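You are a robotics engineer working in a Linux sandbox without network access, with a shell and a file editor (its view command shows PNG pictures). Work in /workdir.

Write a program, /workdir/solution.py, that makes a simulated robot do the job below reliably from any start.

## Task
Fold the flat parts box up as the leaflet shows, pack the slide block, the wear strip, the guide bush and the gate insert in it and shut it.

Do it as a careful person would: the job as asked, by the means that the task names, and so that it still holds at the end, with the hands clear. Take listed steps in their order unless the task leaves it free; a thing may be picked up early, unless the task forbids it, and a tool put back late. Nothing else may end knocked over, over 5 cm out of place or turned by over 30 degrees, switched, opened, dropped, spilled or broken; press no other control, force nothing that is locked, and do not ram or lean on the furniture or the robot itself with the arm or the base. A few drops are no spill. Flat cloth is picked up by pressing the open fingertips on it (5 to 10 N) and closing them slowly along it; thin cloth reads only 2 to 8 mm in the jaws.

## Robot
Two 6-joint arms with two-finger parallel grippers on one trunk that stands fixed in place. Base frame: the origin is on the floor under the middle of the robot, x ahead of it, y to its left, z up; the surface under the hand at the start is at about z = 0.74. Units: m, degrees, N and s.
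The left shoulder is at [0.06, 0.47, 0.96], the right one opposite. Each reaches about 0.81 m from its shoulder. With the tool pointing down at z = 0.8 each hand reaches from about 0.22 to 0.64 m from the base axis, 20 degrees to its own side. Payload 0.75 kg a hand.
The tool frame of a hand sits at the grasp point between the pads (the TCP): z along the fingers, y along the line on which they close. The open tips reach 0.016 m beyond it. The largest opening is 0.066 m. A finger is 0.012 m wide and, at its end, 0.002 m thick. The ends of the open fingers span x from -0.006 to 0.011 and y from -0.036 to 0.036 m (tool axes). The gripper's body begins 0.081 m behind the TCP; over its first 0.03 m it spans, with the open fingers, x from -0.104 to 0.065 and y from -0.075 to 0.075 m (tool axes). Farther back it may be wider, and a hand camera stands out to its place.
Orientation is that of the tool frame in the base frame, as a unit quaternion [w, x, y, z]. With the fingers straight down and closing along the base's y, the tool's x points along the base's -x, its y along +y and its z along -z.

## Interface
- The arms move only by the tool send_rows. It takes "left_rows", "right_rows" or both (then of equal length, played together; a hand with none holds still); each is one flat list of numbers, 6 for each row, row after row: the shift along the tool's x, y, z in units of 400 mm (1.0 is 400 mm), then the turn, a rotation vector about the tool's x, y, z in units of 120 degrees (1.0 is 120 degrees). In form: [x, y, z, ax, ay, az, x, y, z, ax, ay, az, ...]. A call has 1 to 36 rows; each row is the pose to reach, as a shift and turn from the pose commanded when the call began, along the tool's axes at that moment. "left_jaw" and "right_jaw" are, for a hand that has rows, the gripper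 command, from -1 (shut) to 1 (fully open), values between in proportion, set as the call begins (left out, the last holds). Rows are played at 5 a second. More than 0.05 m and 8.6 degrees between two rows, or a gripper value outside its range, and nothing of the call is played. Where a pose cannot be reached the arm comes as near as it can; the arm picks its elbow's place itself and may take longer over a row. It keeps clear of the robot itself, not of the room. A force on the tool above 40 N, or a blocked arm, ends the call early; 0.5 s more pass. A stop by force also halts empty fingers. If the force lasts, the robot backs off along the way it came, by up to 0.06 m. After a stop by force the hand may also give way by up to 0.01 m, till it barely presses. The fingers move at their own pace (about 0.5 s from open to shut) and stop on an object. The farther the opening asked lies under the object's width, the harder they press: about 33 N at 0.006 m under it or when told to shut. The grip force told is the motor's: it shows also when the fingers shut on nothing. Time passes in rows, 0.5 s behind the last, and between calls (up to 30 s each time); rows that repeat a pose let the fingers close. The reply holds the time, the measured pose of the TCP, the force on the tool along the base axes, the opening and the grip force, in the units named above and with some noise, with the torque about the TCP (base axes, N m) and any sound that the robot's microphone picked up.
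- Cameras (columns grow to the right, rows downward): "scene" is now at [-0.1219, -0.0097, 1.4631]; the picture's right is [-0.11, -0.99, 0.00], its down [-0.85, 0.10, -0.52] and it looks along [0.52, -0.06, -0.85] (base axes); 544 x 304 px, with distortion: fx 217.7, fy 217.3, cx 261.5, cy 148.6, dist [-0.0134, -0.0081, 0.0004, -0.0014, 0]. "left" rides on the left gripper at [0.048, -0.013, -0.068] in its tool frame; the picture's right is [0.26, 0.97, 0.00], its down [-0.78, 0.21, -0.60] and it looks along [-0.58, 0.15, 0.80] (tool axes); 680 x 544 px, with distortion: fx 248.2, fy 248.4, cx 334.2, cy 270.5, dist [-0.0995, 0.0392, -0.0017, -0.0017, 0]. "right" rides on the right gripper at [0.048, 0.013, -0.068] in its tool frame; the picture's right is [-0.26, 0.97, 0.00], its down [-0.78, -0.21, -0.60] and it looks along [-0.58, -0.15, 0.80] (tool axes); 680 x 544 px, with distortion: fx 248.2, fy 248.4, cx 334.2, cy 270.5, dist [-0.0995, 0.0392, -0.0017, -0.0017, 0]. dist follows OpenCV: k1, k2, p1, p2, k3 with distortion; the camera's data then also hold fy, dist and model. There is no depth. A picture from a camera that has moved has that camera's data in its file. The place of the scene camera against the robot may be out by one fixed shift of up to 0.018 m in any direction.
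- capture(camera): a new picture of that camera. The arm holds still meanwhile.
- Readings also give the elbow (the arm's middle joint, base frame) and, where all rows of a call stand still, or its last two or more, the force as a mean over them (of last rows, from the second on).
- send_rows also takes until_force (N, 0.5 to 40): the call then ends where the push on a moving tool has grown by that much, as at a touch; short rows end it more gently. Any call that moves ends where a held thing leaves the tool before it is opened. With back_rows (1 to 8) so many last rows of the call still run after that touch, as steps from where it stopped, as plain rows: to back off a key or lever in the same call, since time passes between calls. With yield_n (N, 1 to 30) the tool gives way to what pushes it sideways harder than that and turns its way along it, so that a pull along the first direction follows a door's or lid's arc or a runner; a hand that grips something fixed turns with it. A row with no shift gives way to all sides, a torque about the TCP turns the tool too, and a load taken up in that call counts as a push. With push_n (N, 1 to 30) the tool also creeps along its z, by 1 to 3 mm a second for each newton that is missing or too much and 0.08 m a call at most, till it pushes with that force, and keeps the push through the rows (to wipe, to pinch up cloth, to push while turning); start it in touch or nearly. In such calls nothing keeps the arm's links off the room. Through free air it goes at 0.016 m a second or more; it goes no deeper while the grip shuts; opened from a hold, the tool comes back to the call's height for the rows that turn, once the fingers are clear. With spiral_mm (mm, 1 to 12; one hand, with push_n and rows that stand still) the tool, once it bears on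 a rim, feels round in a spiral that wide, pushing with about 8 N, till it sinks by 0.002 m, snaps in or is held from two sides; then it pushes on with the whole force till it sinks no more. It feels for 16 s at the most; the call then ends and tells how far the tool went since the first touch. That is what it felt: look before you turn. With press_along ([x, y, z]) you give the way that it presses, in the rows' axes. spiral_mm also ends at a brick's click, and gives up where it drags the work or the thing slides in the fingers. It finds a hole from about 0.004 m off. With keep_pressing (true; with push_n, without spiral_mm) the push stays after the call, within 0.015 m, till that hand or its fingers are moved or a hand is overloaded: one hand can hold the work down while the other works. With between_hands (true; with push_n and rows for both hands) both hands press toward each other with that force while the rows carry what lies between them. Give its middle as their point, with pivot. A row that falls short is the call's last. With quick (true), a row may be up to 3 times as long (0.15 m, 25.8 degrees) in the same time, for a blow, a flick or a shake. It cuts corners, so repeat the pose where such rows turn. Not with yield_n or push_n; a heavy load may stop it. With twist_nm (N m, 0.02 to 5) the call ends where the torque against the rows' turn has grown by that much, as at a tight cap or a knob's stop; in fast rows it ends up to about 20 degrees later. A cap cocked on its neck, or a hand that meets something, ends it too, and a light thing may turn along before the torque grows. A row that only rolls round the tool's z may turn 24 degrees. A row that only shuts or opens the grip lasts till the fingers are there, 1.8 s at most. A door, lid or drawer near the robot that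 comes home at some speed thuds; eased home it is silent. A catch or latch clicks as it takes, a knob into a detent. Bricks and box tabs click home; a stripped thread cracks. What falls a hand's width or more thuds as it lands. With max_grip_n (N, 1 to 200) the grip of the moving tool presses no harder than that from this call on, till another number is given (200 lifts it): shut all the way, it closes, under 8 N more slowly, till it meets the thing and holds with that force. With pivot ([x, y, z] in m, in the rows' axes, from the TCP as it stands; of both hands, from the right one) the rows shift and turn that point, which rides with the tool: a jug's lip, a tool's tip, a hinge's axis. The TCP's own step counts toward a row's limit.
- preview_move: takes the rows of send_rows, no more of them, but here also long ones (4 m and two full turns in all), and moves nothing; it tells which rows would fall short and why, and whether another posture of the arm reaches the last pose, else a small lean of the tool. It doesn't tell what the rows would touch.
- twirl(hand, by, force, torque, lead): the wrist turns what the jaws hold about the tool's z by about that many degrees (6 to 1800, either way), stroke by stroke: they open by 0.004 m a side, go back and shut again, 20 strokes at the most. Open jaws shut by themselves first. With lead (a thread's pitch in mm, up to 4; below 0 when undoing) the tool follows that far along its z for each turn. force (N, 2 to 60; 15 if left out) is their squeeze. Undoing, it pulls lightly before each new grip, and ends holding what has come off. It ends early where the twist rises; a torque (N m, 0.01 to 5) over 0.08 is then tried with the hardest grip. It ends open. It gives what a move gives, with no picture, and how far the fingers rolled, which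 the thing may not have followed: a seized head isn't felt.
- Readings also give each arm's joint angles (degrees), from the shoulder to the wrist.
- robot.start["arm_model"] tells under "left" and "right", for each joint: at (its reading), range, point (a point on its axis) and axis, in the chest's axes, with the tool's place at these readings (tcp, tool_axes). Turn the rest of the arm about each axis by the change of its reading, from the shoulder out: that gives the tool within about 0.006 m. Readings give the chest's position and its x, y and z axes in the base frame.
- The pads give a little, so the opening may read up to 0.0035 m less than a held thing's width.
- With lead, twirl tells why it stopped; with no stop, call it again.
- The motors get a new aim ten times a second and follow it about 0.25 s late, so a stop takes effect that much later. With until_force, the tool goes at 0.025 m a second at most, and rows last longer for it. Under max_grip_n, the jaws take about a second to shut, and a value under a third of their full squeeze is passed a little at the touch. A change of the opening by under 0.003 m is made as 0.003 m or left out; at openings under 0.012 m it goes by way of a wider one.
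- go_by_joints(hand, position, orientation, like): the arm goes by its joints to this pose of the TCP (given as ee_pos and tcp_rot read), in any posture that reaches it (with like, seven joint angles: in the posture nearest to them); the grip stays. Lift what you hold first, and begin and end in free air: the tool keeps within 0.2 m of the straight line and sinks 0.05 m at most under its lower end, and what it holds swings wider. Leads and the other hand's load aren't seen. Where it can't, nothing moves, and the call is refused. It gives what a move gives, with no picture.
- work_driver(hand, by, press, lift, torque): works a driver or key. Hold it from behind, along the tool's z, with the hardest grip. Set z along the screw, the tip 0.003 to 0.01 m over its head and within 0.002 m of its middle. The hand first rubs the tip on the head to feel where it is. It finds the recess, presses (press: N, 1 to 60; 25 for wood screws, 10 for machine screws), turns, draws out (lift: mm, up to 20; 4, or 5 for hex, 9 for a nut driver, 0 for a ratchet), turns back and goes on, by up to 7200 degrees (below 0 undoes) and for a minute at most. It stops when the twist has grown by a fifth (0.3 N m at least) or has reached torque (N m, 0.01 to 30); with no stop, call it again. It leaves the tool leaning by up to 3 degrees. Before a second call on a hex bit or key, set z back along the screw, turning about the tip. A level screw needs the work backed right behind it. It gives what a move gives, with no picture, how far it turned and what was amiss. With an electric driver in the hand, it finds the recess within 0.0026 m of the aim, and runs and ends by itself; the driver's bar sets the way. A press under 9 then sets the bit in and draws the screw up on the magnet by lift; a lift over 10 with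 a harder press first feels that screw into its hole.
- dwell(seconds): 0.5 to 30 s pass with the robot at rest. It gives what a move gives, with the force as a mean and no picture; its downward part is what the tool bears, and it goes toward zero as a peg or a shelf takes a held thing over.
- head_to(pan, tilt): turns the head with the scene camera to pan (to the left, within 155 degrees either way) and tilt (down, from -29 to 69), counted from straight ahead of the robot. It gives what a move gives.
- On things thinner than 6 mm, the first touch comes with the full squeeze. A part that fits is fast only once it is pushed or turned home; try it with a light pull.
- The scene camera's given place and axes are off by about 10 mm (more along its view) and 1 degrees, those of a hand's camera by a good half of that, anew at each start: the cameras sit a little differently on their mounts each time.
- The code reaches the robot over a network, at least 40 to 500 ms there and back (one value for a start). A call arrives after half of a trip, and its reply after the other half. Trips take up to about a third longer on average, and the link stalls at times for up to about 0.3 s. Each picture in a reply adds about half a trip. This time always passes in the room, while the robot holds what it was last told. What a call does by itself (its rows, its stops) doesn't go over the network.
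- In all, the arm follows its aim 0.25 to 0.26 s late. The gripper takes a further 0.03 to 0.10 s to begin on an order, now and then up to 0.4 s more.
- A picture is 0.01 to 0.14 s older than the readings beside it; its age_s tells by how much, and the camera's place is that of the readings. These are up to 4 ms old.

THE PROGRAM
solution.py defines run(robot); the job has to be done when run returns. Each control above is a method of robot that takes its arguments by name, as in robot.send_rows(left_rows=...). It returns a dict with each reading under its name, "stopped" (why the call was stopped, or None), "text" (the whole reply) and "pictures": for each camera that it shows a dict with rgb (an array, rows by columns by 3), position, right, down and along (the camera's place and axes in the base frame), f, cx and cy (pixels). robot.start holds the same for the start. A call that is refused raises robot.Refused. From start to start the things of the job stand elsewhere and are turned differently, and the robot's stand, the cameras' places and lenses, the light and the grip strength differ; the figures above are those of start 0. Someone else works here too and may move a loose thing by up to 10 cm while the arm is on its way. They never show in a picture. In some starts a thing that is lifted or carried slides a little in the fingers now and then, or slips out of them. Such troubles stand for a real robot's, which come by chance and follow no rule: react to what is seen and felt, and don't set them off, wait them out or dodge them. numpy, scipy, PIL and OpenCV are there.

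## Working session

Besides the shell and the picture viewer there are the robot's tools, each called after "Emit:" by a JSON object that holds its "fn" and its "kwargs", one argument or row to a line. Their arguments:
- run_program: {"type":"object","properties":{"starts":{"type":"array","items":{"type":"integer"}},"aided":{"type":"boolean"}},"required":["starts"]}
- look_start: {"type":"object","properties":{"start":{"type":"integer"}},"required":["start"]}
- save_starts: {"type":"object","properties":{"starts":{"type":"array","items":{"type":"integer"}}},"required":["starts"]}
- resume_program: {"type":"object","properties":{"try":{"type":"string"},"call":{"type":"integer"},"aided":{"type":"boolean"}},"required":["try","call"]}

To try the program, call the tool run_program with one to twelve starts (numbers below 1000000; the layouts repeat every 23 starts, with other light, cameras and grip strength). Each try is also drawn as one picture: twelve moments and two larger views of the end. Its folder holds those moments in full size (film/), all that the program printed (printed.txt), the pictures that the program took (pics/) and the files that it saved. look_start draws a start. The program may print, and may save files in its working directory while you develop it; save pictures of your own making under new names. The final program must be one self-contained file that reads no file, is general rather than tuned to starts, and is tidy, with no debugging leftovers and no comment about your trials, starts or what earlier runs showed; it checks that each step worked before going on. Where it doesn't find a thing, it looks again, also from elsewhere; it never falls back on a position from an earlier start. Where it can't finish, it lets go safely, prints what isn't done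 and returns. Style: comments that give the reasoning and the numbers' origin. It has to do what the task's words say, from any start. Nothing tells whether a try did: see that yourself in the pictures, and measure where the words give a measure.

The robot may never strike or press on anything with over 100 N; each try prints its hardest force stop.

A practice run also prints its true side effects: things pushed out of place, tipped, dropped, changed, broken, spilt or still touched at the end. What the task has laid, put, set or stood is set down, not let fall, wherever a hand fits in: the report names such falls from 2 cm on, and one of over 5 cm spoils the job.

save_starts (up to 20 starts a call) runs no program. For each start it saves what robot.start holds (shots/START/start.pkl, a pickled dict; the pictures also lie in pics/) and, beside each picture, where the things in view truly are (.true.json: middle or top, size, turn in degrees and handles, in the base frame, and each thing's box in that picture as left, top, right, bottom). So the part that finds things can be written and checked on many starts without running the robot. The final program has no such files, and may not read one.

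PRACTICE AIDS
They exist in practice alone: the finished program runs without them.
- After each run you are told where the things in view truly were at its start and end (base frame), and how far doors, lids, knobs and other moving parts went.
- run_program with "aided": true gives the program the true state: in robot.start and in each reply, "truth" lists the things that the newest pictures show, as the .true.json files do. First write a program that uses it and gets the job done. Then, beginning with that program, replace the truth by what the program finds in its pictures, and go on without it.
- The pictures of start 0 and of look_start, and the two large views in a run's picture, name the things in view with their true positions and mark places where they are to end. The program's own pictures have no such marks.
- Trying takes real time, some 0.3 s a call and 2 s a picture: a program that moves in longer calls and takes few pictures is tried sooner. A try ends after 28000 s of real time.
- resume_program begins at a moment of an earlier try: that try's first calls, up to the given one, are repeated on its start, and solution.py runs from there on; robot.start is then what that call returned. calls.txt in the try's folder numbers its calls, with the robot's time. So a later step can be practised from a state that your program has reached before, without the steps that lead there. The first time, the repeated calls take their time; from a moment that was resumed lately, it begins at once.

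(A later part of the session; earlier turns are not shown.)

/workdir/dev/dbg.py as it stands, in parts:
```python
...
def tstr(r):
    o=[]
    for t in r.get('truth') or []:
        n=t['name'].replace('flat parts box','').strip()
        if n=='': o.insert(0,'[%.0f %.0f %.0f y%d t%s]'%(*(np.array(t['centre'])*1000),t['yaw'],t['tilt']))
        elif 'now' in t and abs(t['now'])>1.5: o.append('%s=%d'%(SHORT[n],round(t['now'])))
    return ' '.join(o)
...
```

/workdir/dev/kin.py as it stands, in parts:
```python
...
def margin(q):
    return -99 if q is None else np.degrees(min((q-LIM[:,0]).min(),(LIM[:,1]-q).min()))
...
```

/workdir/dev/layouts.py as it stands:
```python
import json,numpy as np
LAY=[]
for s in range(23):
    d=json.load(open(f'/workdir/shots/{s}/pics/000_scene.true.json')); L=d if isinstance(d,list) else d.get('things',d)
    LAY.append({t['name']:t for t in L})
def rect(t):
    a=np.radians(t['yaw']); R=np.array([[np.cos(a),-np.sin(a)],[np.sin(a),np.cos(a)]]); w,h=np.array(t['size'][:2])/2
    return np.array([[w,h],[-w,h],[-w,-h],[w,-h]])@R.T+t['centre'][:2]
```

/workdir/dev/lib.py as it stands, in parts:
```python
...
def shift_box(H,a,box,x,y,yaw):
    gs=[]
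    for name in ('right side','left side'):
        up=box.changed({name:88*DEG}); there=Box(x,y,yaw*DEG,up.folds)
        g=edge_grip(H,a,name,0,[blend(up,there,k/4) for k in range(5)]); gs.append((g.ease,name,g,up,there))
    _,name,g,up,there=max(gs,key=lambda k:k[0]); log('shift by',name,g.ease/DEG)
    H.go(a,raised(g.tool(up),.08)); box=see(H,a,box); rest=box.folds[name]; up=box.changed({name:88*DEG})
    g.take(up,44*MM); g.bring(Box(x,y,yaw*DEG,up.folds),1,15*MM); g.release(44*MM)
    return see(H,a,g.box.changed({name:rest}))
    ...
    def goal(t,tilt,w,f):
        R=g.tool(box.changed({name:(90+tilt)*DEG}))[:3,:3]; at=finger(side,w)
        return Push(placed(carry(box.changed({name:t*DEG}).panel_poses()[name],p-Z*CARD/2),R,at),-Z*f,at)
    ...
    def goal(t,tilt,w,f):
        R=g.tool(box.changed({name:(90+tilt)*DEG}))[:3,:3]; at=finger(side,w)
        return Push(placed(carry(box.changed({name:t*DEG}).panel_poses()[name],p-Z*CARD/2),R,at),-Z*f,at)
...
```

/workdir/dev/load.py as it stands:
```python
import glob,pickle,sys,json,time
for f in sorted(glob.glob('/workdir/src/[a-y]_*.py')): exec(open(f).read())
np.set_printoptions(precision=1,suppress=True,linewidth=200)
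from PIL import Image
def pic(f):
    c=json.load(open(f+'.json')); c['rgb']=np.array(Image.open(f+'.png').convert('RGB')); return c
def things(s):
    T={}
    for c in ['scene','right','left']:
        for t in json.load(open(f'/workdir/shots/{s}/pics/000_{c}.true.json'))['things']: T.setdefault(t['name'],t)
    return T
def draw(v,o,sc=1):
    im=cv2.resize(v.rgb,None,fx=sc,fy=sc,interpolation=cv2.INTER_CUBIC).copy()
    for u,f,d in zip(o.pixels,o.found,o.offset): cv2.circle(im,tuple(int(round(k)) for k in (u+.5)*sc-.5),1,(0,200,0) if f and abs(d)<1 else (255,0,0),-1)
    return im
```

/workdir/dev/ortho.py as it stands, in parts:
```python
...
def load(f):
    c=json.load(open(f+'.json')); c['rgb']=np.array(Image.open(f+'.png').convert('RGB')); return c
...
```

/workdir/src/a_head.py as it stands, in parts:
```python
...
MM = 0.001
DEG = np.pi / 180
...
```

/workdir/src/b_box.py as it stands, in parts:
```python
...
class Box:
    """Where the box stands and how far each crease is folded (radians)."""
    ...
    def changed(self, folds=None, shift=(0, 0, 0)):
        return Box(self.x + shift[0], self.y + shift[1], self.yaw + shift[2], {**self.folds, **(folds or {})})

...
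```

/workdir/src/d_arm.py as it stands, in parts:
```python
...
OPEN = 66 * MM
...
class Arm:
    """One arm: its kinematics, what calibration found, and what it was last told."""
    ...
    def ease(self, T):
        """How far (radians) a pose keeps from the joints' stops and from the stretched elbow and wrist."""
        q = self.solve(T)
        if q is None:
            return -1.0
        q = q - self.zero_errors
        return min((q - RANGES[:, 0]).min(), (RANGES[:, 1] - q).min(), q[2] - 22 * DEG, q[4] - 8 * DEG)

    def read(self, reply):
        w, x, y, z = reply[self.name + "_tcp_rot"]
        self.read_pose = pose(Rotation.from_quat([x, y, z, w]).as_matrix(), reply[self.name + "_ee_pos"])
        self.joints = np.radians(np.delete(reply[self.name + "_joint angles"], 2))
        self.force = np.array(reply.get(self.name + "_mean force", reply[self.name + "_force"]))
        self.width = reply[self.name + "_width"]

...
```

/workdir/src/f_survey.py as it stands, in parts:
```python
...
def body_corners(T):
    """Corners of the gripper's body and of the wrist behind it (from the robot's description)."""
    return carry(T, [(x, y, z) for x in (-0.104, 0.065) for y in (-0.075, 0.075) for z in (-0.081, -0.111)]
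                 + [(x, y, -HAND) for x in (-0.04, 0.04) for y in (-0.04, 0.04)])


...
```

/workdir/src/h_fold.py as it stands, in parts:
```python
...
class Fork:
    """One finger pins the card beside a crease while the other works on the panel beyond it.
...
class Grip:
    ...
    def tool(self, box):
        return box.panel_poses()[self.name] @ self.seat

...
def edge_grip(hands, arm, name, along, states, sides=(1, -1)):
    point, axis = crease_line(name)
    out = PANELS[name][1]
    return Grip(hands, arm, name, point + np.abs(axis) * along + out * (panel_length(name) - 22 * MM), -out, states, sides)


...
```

```bash
cd /workdir
cat > /tmp/t3.py <<'E'
exec(open('/workdir/dev/load.py').read()); exec(open('/workdir/dev/lib.py').read()); exec(open('/workdir/dev/layouts.py').read())
arms={'r':Arm('right'),'l':Arm('left')}
def room(a,T):
    c=body_corners(T)[:,0]; return min(a.ease(T)/DEG,(c.min()-.15)/MM/2,(.65-c.max())/MM/2)
def side_ease(a,b,name,along=0,top=100):
    f=Fork(None,a,b,name,along,13*MM)
    e1=max(min(room(a,f.goal(t*DEG,OPEN,side=s).T) for t in (0,20,43)) for s in (1,-1))
    S=[b.changed({name:t*DEG}) for t in (47,70,90,top)]
    e2=max(min(room(a,edge_grip(None,a,name,along,S,(s,)).tool(k)) for k in S) for s in (1,-1))
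    return min(e1,e2)
for i,L in enumerate(LAY):
    t=L['flat parts box']; b=Box(*t['centre'][:2],t['yaw']*DEG); k=L['grey kit board']
    parts=[np.hypot(*(np.array(L[n]['centre'][:2])-[.06,.47])) for n in ('slide block','wear strip','guide bush','gate insert') if n in L]
    print(i,'%.2f %.2f %d'%(b.x,b.y,t['yaw']),np.round([max(side_ease(arms[a],b,n,al*MM) for al in (-45,0,45)) for a in 'rl' for n in ('right side','left side')]),'board %.2f %.2f %d'%(*k['centre'][:2],k['yaw']),'corner',np.round(rect(k)[rect(k)[:,1].argmin()]*1000),'rmax %.2f'%max(parts))
E
python3 /tmp/t3.py
```

```text
0 0.35 -0.15 -98 [ 22. -57. -57. -57.] board 0.45 0.12 160 corner [504.  -3.] rmax 0.58
1 0.30 -0.11 -106 [ 11. -57. -57. -57.] board 0.34 0.18 -115 corner [390.  49.] rmax 0.47
2 0.43 -0.10 174 [ -2. -57. -57. -57.] board 0.42 0.24 -179 corner [331. 142.] rmax 0.49
3 0.33 -0.17 -169 [-52. -57. -57. -57.] board 0.38 0.17 -7 corner [457.  57.] rmax 0.50
4 0.30 -0.09 -109 [  8. -57. -57. -57.] board 0.47 0.15 103 corner [393.  37.] rmax 0.57
5 0.42 -0.26 -113 [ 22. -57. -57. -57.] board 0.39 0.07 69 corner [448. -58.] rmax 0.57
6 0.33 -0.17 -97 [ 20. -57. -57. -57.] board 0.37 0.10 -180 corner [277.   5.] rmax 0.55
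7 0.36 -0.25 162 [-31.  12. -57. -57.] board 0.47 0.10 107 corner [399. -21.] rmax 0.61
8 0.45 -0.31 -167 [  1. -57. -57. -57.] board 0.39 0.05 17 corner [331. -71.] rmax 0.59Traceback (most recent call last):
  File "/tmp/t3.py", line 12, in <module>
    t=L['flat parts box']; b=Box(*t['centre'][:2],t['yaw']*DEG); k=L['grey kit board']
                                                                   ~^^^^^^^^^^^^^^^^^^
KeyError: 'grey kit board'
```

```bash
cd /workdir; ls; ls src dev; wc -l src/* dev/*.py dev/*.sh
```

```text
dev
pics
runs
shots
solution.py
src
start0
dev:
armfit.py
base0.py
build.sh
dbg.py
e.py
fit0.py
kin.py
last.sh
layouts.py
lib.py
load.py
mont.py
old_fold.py
ortho.py
util0.py
x.sh

src:
a_head.py
b_box.py
c_view.py
d_arm.py
e_see.py
f_survey.py
g_follow.py
h_fold.py
   82 src/a_head.py
  122 src/b_box.py
  108 src/c_view.py
  230 src/d_arm.py
  162 src/e_see.py
   73 src/f_survey.py
   73 src/g_follow.py
  173 src/h_fold.py
   41 dev/armfit.py
   39 dev/base0.py
   80 dev/dbg.py
   11 dev/e.py
   28 dev/fit0.py
   45 dev/kin.py
    8 dev/layouts.py
  240 dev/lib.py
   15 dev/load.py
   15 dev/mont.py
  109 dev/old_fold.py
   14 dev/ortho.py
   14 dev/util0.py
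    5 dev/build.sh
    2 dev/last.sh
    2 dev/x.sh
 1691 total
```

```bash
cd /workdir; cat src/a_head.py src/b_box.py src/c_view.py
```

```text
import numpy as np
import cv2
from scipy.ndimage import map_coordinates
from scipy.spatial.transform import Rotation

MM = 0.001
DEG = np.pi / 180
X, Y, Z = np.eye(3)
TABLE = 0.74


class GiveUp(Exception):
    """A step cannot be finished; the text says which."""


# ---------------------------------------------------------------- rigid motions
def unit(v):
    v = np.asarray(v, float)
    return v / np.linalg.norm(v)


def turn(rotvec):
    """Rotation matrix of a rotation vector (Rodrigues)."""
    x, y, z = rotvec
    a = (x * x + y * y + z * z) ** 0.5
    if a < 1e-12:
        return np.eye(3)
    K = np.array([[0, -z, y], [z, 0, -x], [-y, x, 0]]) / a
    return np.eye(3) + np.sin(a) * K + (1 - np.cos(a)) * K @ K


def rotvec_of(R):
    return Rotation.from_matrix(R).as_rotvec()


def pose(R=None, p=(0, 0, 0)):
    T = np.eye(4)
    T[:3, :3] = np.eye(3) if R is None else R
    T[:3, 3] = p
    return T


def inverse(T):
    return pose(T[:3, :3].T, -T[:3, :3].T @ T[:3, 3])


def carry(T, points):
    return np.asarray(points, float) @ T[:3, :3].T + T[:3, 3]


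def nudge(v):
    """Pose of a small shift v[:3] and turn v[3:]."""
    return pose(turn(v[3:]), v[:3])


def about(point, rotvec):
    """Turn about an axis through a point."""
    R = turn(rotvec)
    return pose(R, point - R @ point)


def axes(z, y):
    """Tool axes with the fingers along z, closing as nearly along y as that allows."""
    z = unit(z)
    y = unit(y - z * np.dot(y, z))
    return np.column_stack([np.cross(y, z), y, z])


def wrap(angle):
    return (angle + np.pi) % (2 * np.pi) - np.pi


def least_squares(residuals, x, steps=4, h=1e-5):
    """Gauss-Newton; returns the solution and its covariance."""
    x = np.array(x, float)
    for _ in range(steps):
        r = residuals(x)
        J = np.column_stack([(residuals(x + h * e) - r) / h for e in np.eye(len(x))])
        covariance = np.linalg.inv(J.T @ J)
        x -= covariance @ J.T @ r
    return x, covariance


# ---------------------------------------------------------------- the box
# Box axes: origin on the table under the floor's middle, X to the box's right, Y toward the
# lid. The die-cut outline (mm) was measured on rectified pictures of the flat blank.
CARD = 2.8 * MM


def both_sides(points):
    """Whole outline from its right half."""
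    return points + [(-x, y) for x, y in points[::-1]]


# name: parent, direction away from the crease, the crease's distance along it, convex pieces
PANELS = {
    "floor": (None, None, 0, [both_sides([(91.4, -71.4), (91.4, 71.4)])]),
    "front": ("floor", -Y, 71.4, [both_sides([(91.8, -120.4), (91.8, -71.4)])]),
    "top": ("front", -Y, 120.4, [both_sides([(87.7, -127.4), (87.7, -120.4)])]),
    "inner": ("top", -Y, 127.4, [both_sides([(84.6, -172.5), (87.7, -127.4)])] + [
        [(s * 34, -175.4), (s * 66, -175.4), (s * 68, -172.5), (s * 32, -172.5)] for s in (1, -1)]),
    "back": ("floor", Y, 71.4, [both_sides([(91.4, 71.4), (91.4, 120.4)])]),
    "lid": ("back", Y, 120.4, [both_sides([(87, 120.4), (87, 253.2)])]),
    "flap": ("lid", Y, 253.2, [both_sides([(81, 253.2), (71, 294)])]),
}
SIDES = {"right": 1, "left": -1}
for _name, _s in SIDES.items():
    for _panel, _parent, _out, _crease, _outline in (
        ("side", "floor", _s * X, 91.4, [(91.4, -68.1), (140.7, -68.1), (140.7, 68.1), (91.4, 68.1)]),
        ("front ear", _name + " side", -Y, 68,
         [(94.5, -127.2), (128.6, -127.2), (138.8, -107), (138.8, -68), (94.5, -68)]),
        ("back ear", _name + " side", Y, 68,
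         [(94.5, 68), (138.8, 68), (138.8, 104.4), (128.8, 124), (94.5, 124)]),
        ("wing", "lid", _s * X, 87,
         [(87, 126), (96, 128.4), (106.4, 136.6), (117.3, 151.3), (127.8, 171), (127.8, 230.3), (87, 246.7)]),
    ):
        PANELS[f"{_name} {_panel}"] = (_parent, _out, _crease, [[(_s * x, y) for x, y in _outline]])
CREASES = list(PANELS)[1:]
SLOTS = [[(s * 31.8, -66.8), (s * 68.3, -66.8), (s * 68.3, -62.3), (s * 31.8, -62.3)] for s in (1, -1)]


def crease_line(name):
    """A point on a crease and its axis in the flat blank; a positive turn folds inward."""
    _, out, distance, _ = PANELS[name]
    return out * distance * MM + Z * CARD / 2, np.cross(out, Z)


class Box:
    """Where the box stands and how far each crease is folded (radians)."""

    def __init__(self, x, y, yaw, folds=None):
        self.x, self.y, self.yaw = x, y, yaw
        self.folds = dict.fromkeys(CREASES, 0.0)
        self.folds.update(folds or {})

    def changed(self, folds=None, shift=(0, 0, 0)):
        return Box(self.x + shift[0], self.y + shift[1], self.yaw + shift[2], {**self.folds, **(folds or {})})

    @property
    def frame(self):
        return pose(turn(Z * self.yaw), (self.x, self.y, TABLE))

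    def panel_poses(self):
        """For each panel, the motion that takes flat-blank coordinates to the base frame."""
        poses = {"floor": self.frame}
        for name in CREASES:
            point, axis = crease_line(name)
            poses[name] = poses[PANELS[name][0]] @ about(point, axis * self.folds[name])
        return poses


def anticlockwise(outline):
    P = np.array(outline, float) * MM
    Q = np.roll(P, -1, 0)
    return P if np.sum(P[:, 0] * Q[:, 1] - P[:, 1] * Q[:, 0]) > 0 else P[::-1]


def prism(outline):
    """Planes n.p <= d of a convex piece of card; the first is its white face, the second its brown one."""
    P = anticlockwise(outline)
    E = np.roll(P, -1, 0) - P
    N = np.column_stack([E[:, 1], -E[:, 0], 0 * E[:, 0]]) / np.linalg.norm(E, axis=1)[:, None]
    return np.vstack([Z, -Z, N]), np.r_[CARD, 0, np.sum(N[:, :2] * P, 1)]


def rim_points(outlines, spacing=4 * MM):
    """Points on both rims of the cut edges, with the edge's direction."""
    points, directions = [], []
    for outline in outlines:
        P = anticlockwise(outline)
        for a, b in zip(P, np.roll(P, -1, 0)):
            n = max(1, int(np.linalg.norm(b - a) / spacing))
            for z in (CARD, 0):
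                points += [np.r_[a + (b - a) * (k + 0.5) / n, z] for k in range(n)]
                directions += [np.r_[unit(b - a), 0]] * n
    return np.array(points), np.array(directions)


PRISMS = [(name, *prism(piece)) for name in PANELS for piece in PANELS[name][3]]
RIMS = {name: rim_points(PANELS[name][3] + (SLOTS if name == "floor" else [])) for name in PANELS}
NOTHING, WHITE, BROWN, CUT = range(4)


def cast_rays(poses, origin, rays):
    """What each ray from the origin meets first on the box, and how far away."""
    kind = np.full(len(rays), NOTHING)
    depth = np.full(len(rays), np.inf)
    for name, normals, offsets in PRISMS:
        T = poses[name]
        o, d = T[:3, :3].T @ (origin - T[:3, 3]), rays @ T[:3, :3]
        rate = d @ normals.T
        rate[np.abs(rate) < 1e-9] = 1e-9
        t = (offsets - normals @ o) / rate
        entries = np.where(rate < 0, t, -np.inf)
        entry, leave = entries.max(1), np.where(rate > 0, t, np.inf).min(1)
        hit = (entry < leave) & (entry > 0) & (entry < depth)
        face = np.minimum(entries.argmax(1), 2) + 1
        if name == "floor":
            at = (o + d * np.where(hit, entry, 0)[:, None]) / MM
            (x0, y0), _, (x1, y1), _ = SLOTS[0]
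            face[(np.abs(at[:, 0]) > x0) & (np.abs(at[:, 0]) < x1) & (at[:, 1] > y0) & (at[:, 1] < y1)] = CUT
        kind[hit], depth[hit] = face[hit], entry[hit]
    return kind, depth


# ---------------------------------------------------------------- pictures
class View:
    """One picture with its lens and its camera's pose (x right, y down, z along)."""

    def __init__(self, picture):
        self.rgb = np.asarray(picture["rgb"])
        self.focal = np.array([picture["f"], picture.get("fy", picture["f"])])
        self.centre = np.array([picture["cx"], picture["cy"]])
        self.dist = np.array(picture.get("dist", np.zeros(5)), float)
        R = np.column_stack([picture["right"], picture["down"], picture["along"]])
        self.camera = pose(Rotation.from_matrix(R).as_matrix(), picture["position"])
        smooth = cv2.GaussianBlur(self.rgb.astype(np.float32), (0, 0), 0.7)
        # The card's white face is twice as bright in blue as the wood, its own brown back or its
        # cut edge, whatever the colour cast; so the blue channel carries its outline.
        self.blue = smooth[..., 2]
        self.log_blue = {width: cv2.GaussianBlur(np.log(self.blue + 10), (0, 0), width / 2) for width in (2, 4)}
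        # The robot is black: wide dark patches hide the scene and their borders are no card edges.
        brightness = smooth.max(2)
        dark = (brightness < 0.36 * np.percentile(brightness, 92)).astype(np.uint8)
        dark = cv2.morphologyEx(dark, cv2.MORPH_OPEN, np.ones((9, 9), np.uint8))
        self.hidden = cv2.dilate(dark, np.ones((7, 7), np.uint8)) > 0

    def distort(self, xy):
        k1, k2, p1, p2, k3 = self.dist
        x, y = xy[..., 0], xy[..., 1]
        r2 = x * x + y * y
        gain = 1 + r2 * (k1 + r2 * (k2 + r2 * k3))
        return np.stack([x * gain + 2 * p1 * x * y + p2 * (r2 + 2 * x * x),
                         y * gain + 2 * p2 * x * y + p1 * (r2 + 2 * y * y)], -1)

    def project(self, points, camera=None):
        """Pixels of base-frame points; points behind the camera land far outside the picture."""
        camera = self.camera if camera is None else camera
        c = (np.asarray(points, float) - camera[:3, 3]) @ camera[:3, :3]
        xy = np.clip(c[..., :2] / np.maximum(c[..., 2:], 1e-4), -4, 4)
        return np.where(c[..., 2:] > 1e-4, self.distort(xy) * self.focal + self.centre, -1e4)

    def rays(self, pixels, camera=None):
        camera = self.camera if camera is None else camera
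        aim = (np.asarray(pixels, float) - self.centre) / self.focal
        xy = aim.copy()
        for _ in range(25):
            xy += 0.6 * (aim - self.distort(xy))
        d = np.concatenate([xy, np.ones_like(xy[..., :1])], -1)
        return d / np.linalg.norm(d, axis=-1, keepdims=True) @ camera[:3, :3].T

    def shows(self, pixels, border=3):
        """Which pixels lie in the picture and are not covered by the robot."""
        h, w = self.hidden.shape
        u, v = pixels[..., 0], pixels[..., 1]
        inside = (u >= border) & (v >= border) & (u < w - 1 - border) & (v < h - 1 - border)
        return inside & ~self.hidden[np.clip(v + 0.5, 0, h - 1).astype(int), np.clip(u + 0.5, 0, w - 1).astype(int)]

    def sample(self, image, pixels):
        return map_coordinates(image, [pixels[..., 1], pixels[..., 0]], order=1, mode="nearest")


class Outline:
    """The borders of the white face that a view should show for a supposed box."""

    def __init__(self, view, box, camera=None, panels=PANELS):
        self.view = view
        camera = view.camera if camera is None else camera
        poses = box.panel_poses()
        self.panel = np.concatenate([[list(PANELS).index(name)] * len(RIMS[name][0]) for name in panels])
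        self.local = np.vstack([RIMS[name][0] for name in panels])
        self.points = points = np.vstack([carry(poses[name], RIMS[name][0]) for name in panels])
        along = np.vstack([RIMS[name][1] @ poses[name][:3, :3].T for name in panels])
        self.pixels = view.project(points, camera)
        tangent = view.project(points + along * 0.2 * MM, camera) - self.pixels
        self.normals = tangent[:, ::-1] * [1, -1] / (np.linalg.norm(tangent, axis=1)[:, None] + 1e-9)
        self.range = np.linalg.norm(points - camera[:3, 3], axis=1)
        self.keep(view.shows(self.pixels))
        beside = np.vstack([self.pixels - 0.4 * self.normals, self.pixels + 0.4 * self.normals])
        kind, depth = cast_rays(poses, camera[:3, 3], view.rays(beside, camera))
        kind, depth = kind.reshape(2, -1), depth.reshape(2, -1)
        self.normals[kind[1] == WHITE] *= -1
        self.keep(((kind[0] == WHITE) != (kind[1] == WHITE)) & (depth.min(0) > self.range - 3 * MM))

    def keep(self, chosen):
        for field in ("panel", "local", "points", "pixels", "normals", "range"):
            setattr(self, field, getattr(self, field)[chosen])

    def predicted(self, poses, camera):
        T = np.array([poses[name] for name in PANELS])[self.panel]
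        return self.view.project(np.einsum("nij,nj->ni", T[:, :3, :3], self.local) + T[:, :3, 3], camera)

    def snap(self, reach):
        """Move each point along its normal to the best bright-to-dark step within reach pixels."""
        steps = np.arange(-reach - 1.5, reach + 1.6, 0.5)
        lines = self.pixels[:, None] + steps[:, None] * self.normals[:, None]
        aside = (self.normals[:, ::-1] * [1, -1])[:, None]
        level = sum(self.view.sample(self.view.blue, lines + k * aside) for k in (-1, 0, 1)) / 3
        drop = level[:, :-4] - level[:, 4:]
        contrast = drop / (level[:, :-4] + 10)
        merit = drop * np.exp(-0.5 * (steps[2:-2] / (reach + 1)) ** 2) * self.view.shows(lines[:, 2:-2], 1)
        peak = (drop[:, 1:-1] >= drop[:, :-2]) & (drop[:, 1:-1] >= drop[:, 2:])
        best = np.where(peak, merit[:, 1:-1], -1).argmax(1) + 1
        rows = np.arange(len(best))
        a, b, c = (drop[rows, best + k] for k in (-1, 0, 1))
        self.offset = steps[best + 2] + 0.25 * np.clip((a - c) / np.minimum(a - 2 * b + c, -1e-6), -1, 1)
        self.found = (contrast[rows, best] > 0.09) & (merit[rows, best] > 0) & peak[rows, best - 1]
        self.targets = self.pixels + self.offset[:, None] * self.normals

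    def misfit(self, poses, camera):
        return np.sum((self.predicted(poses, camera) - self.targets) * self.normals, 1) * self.found
```

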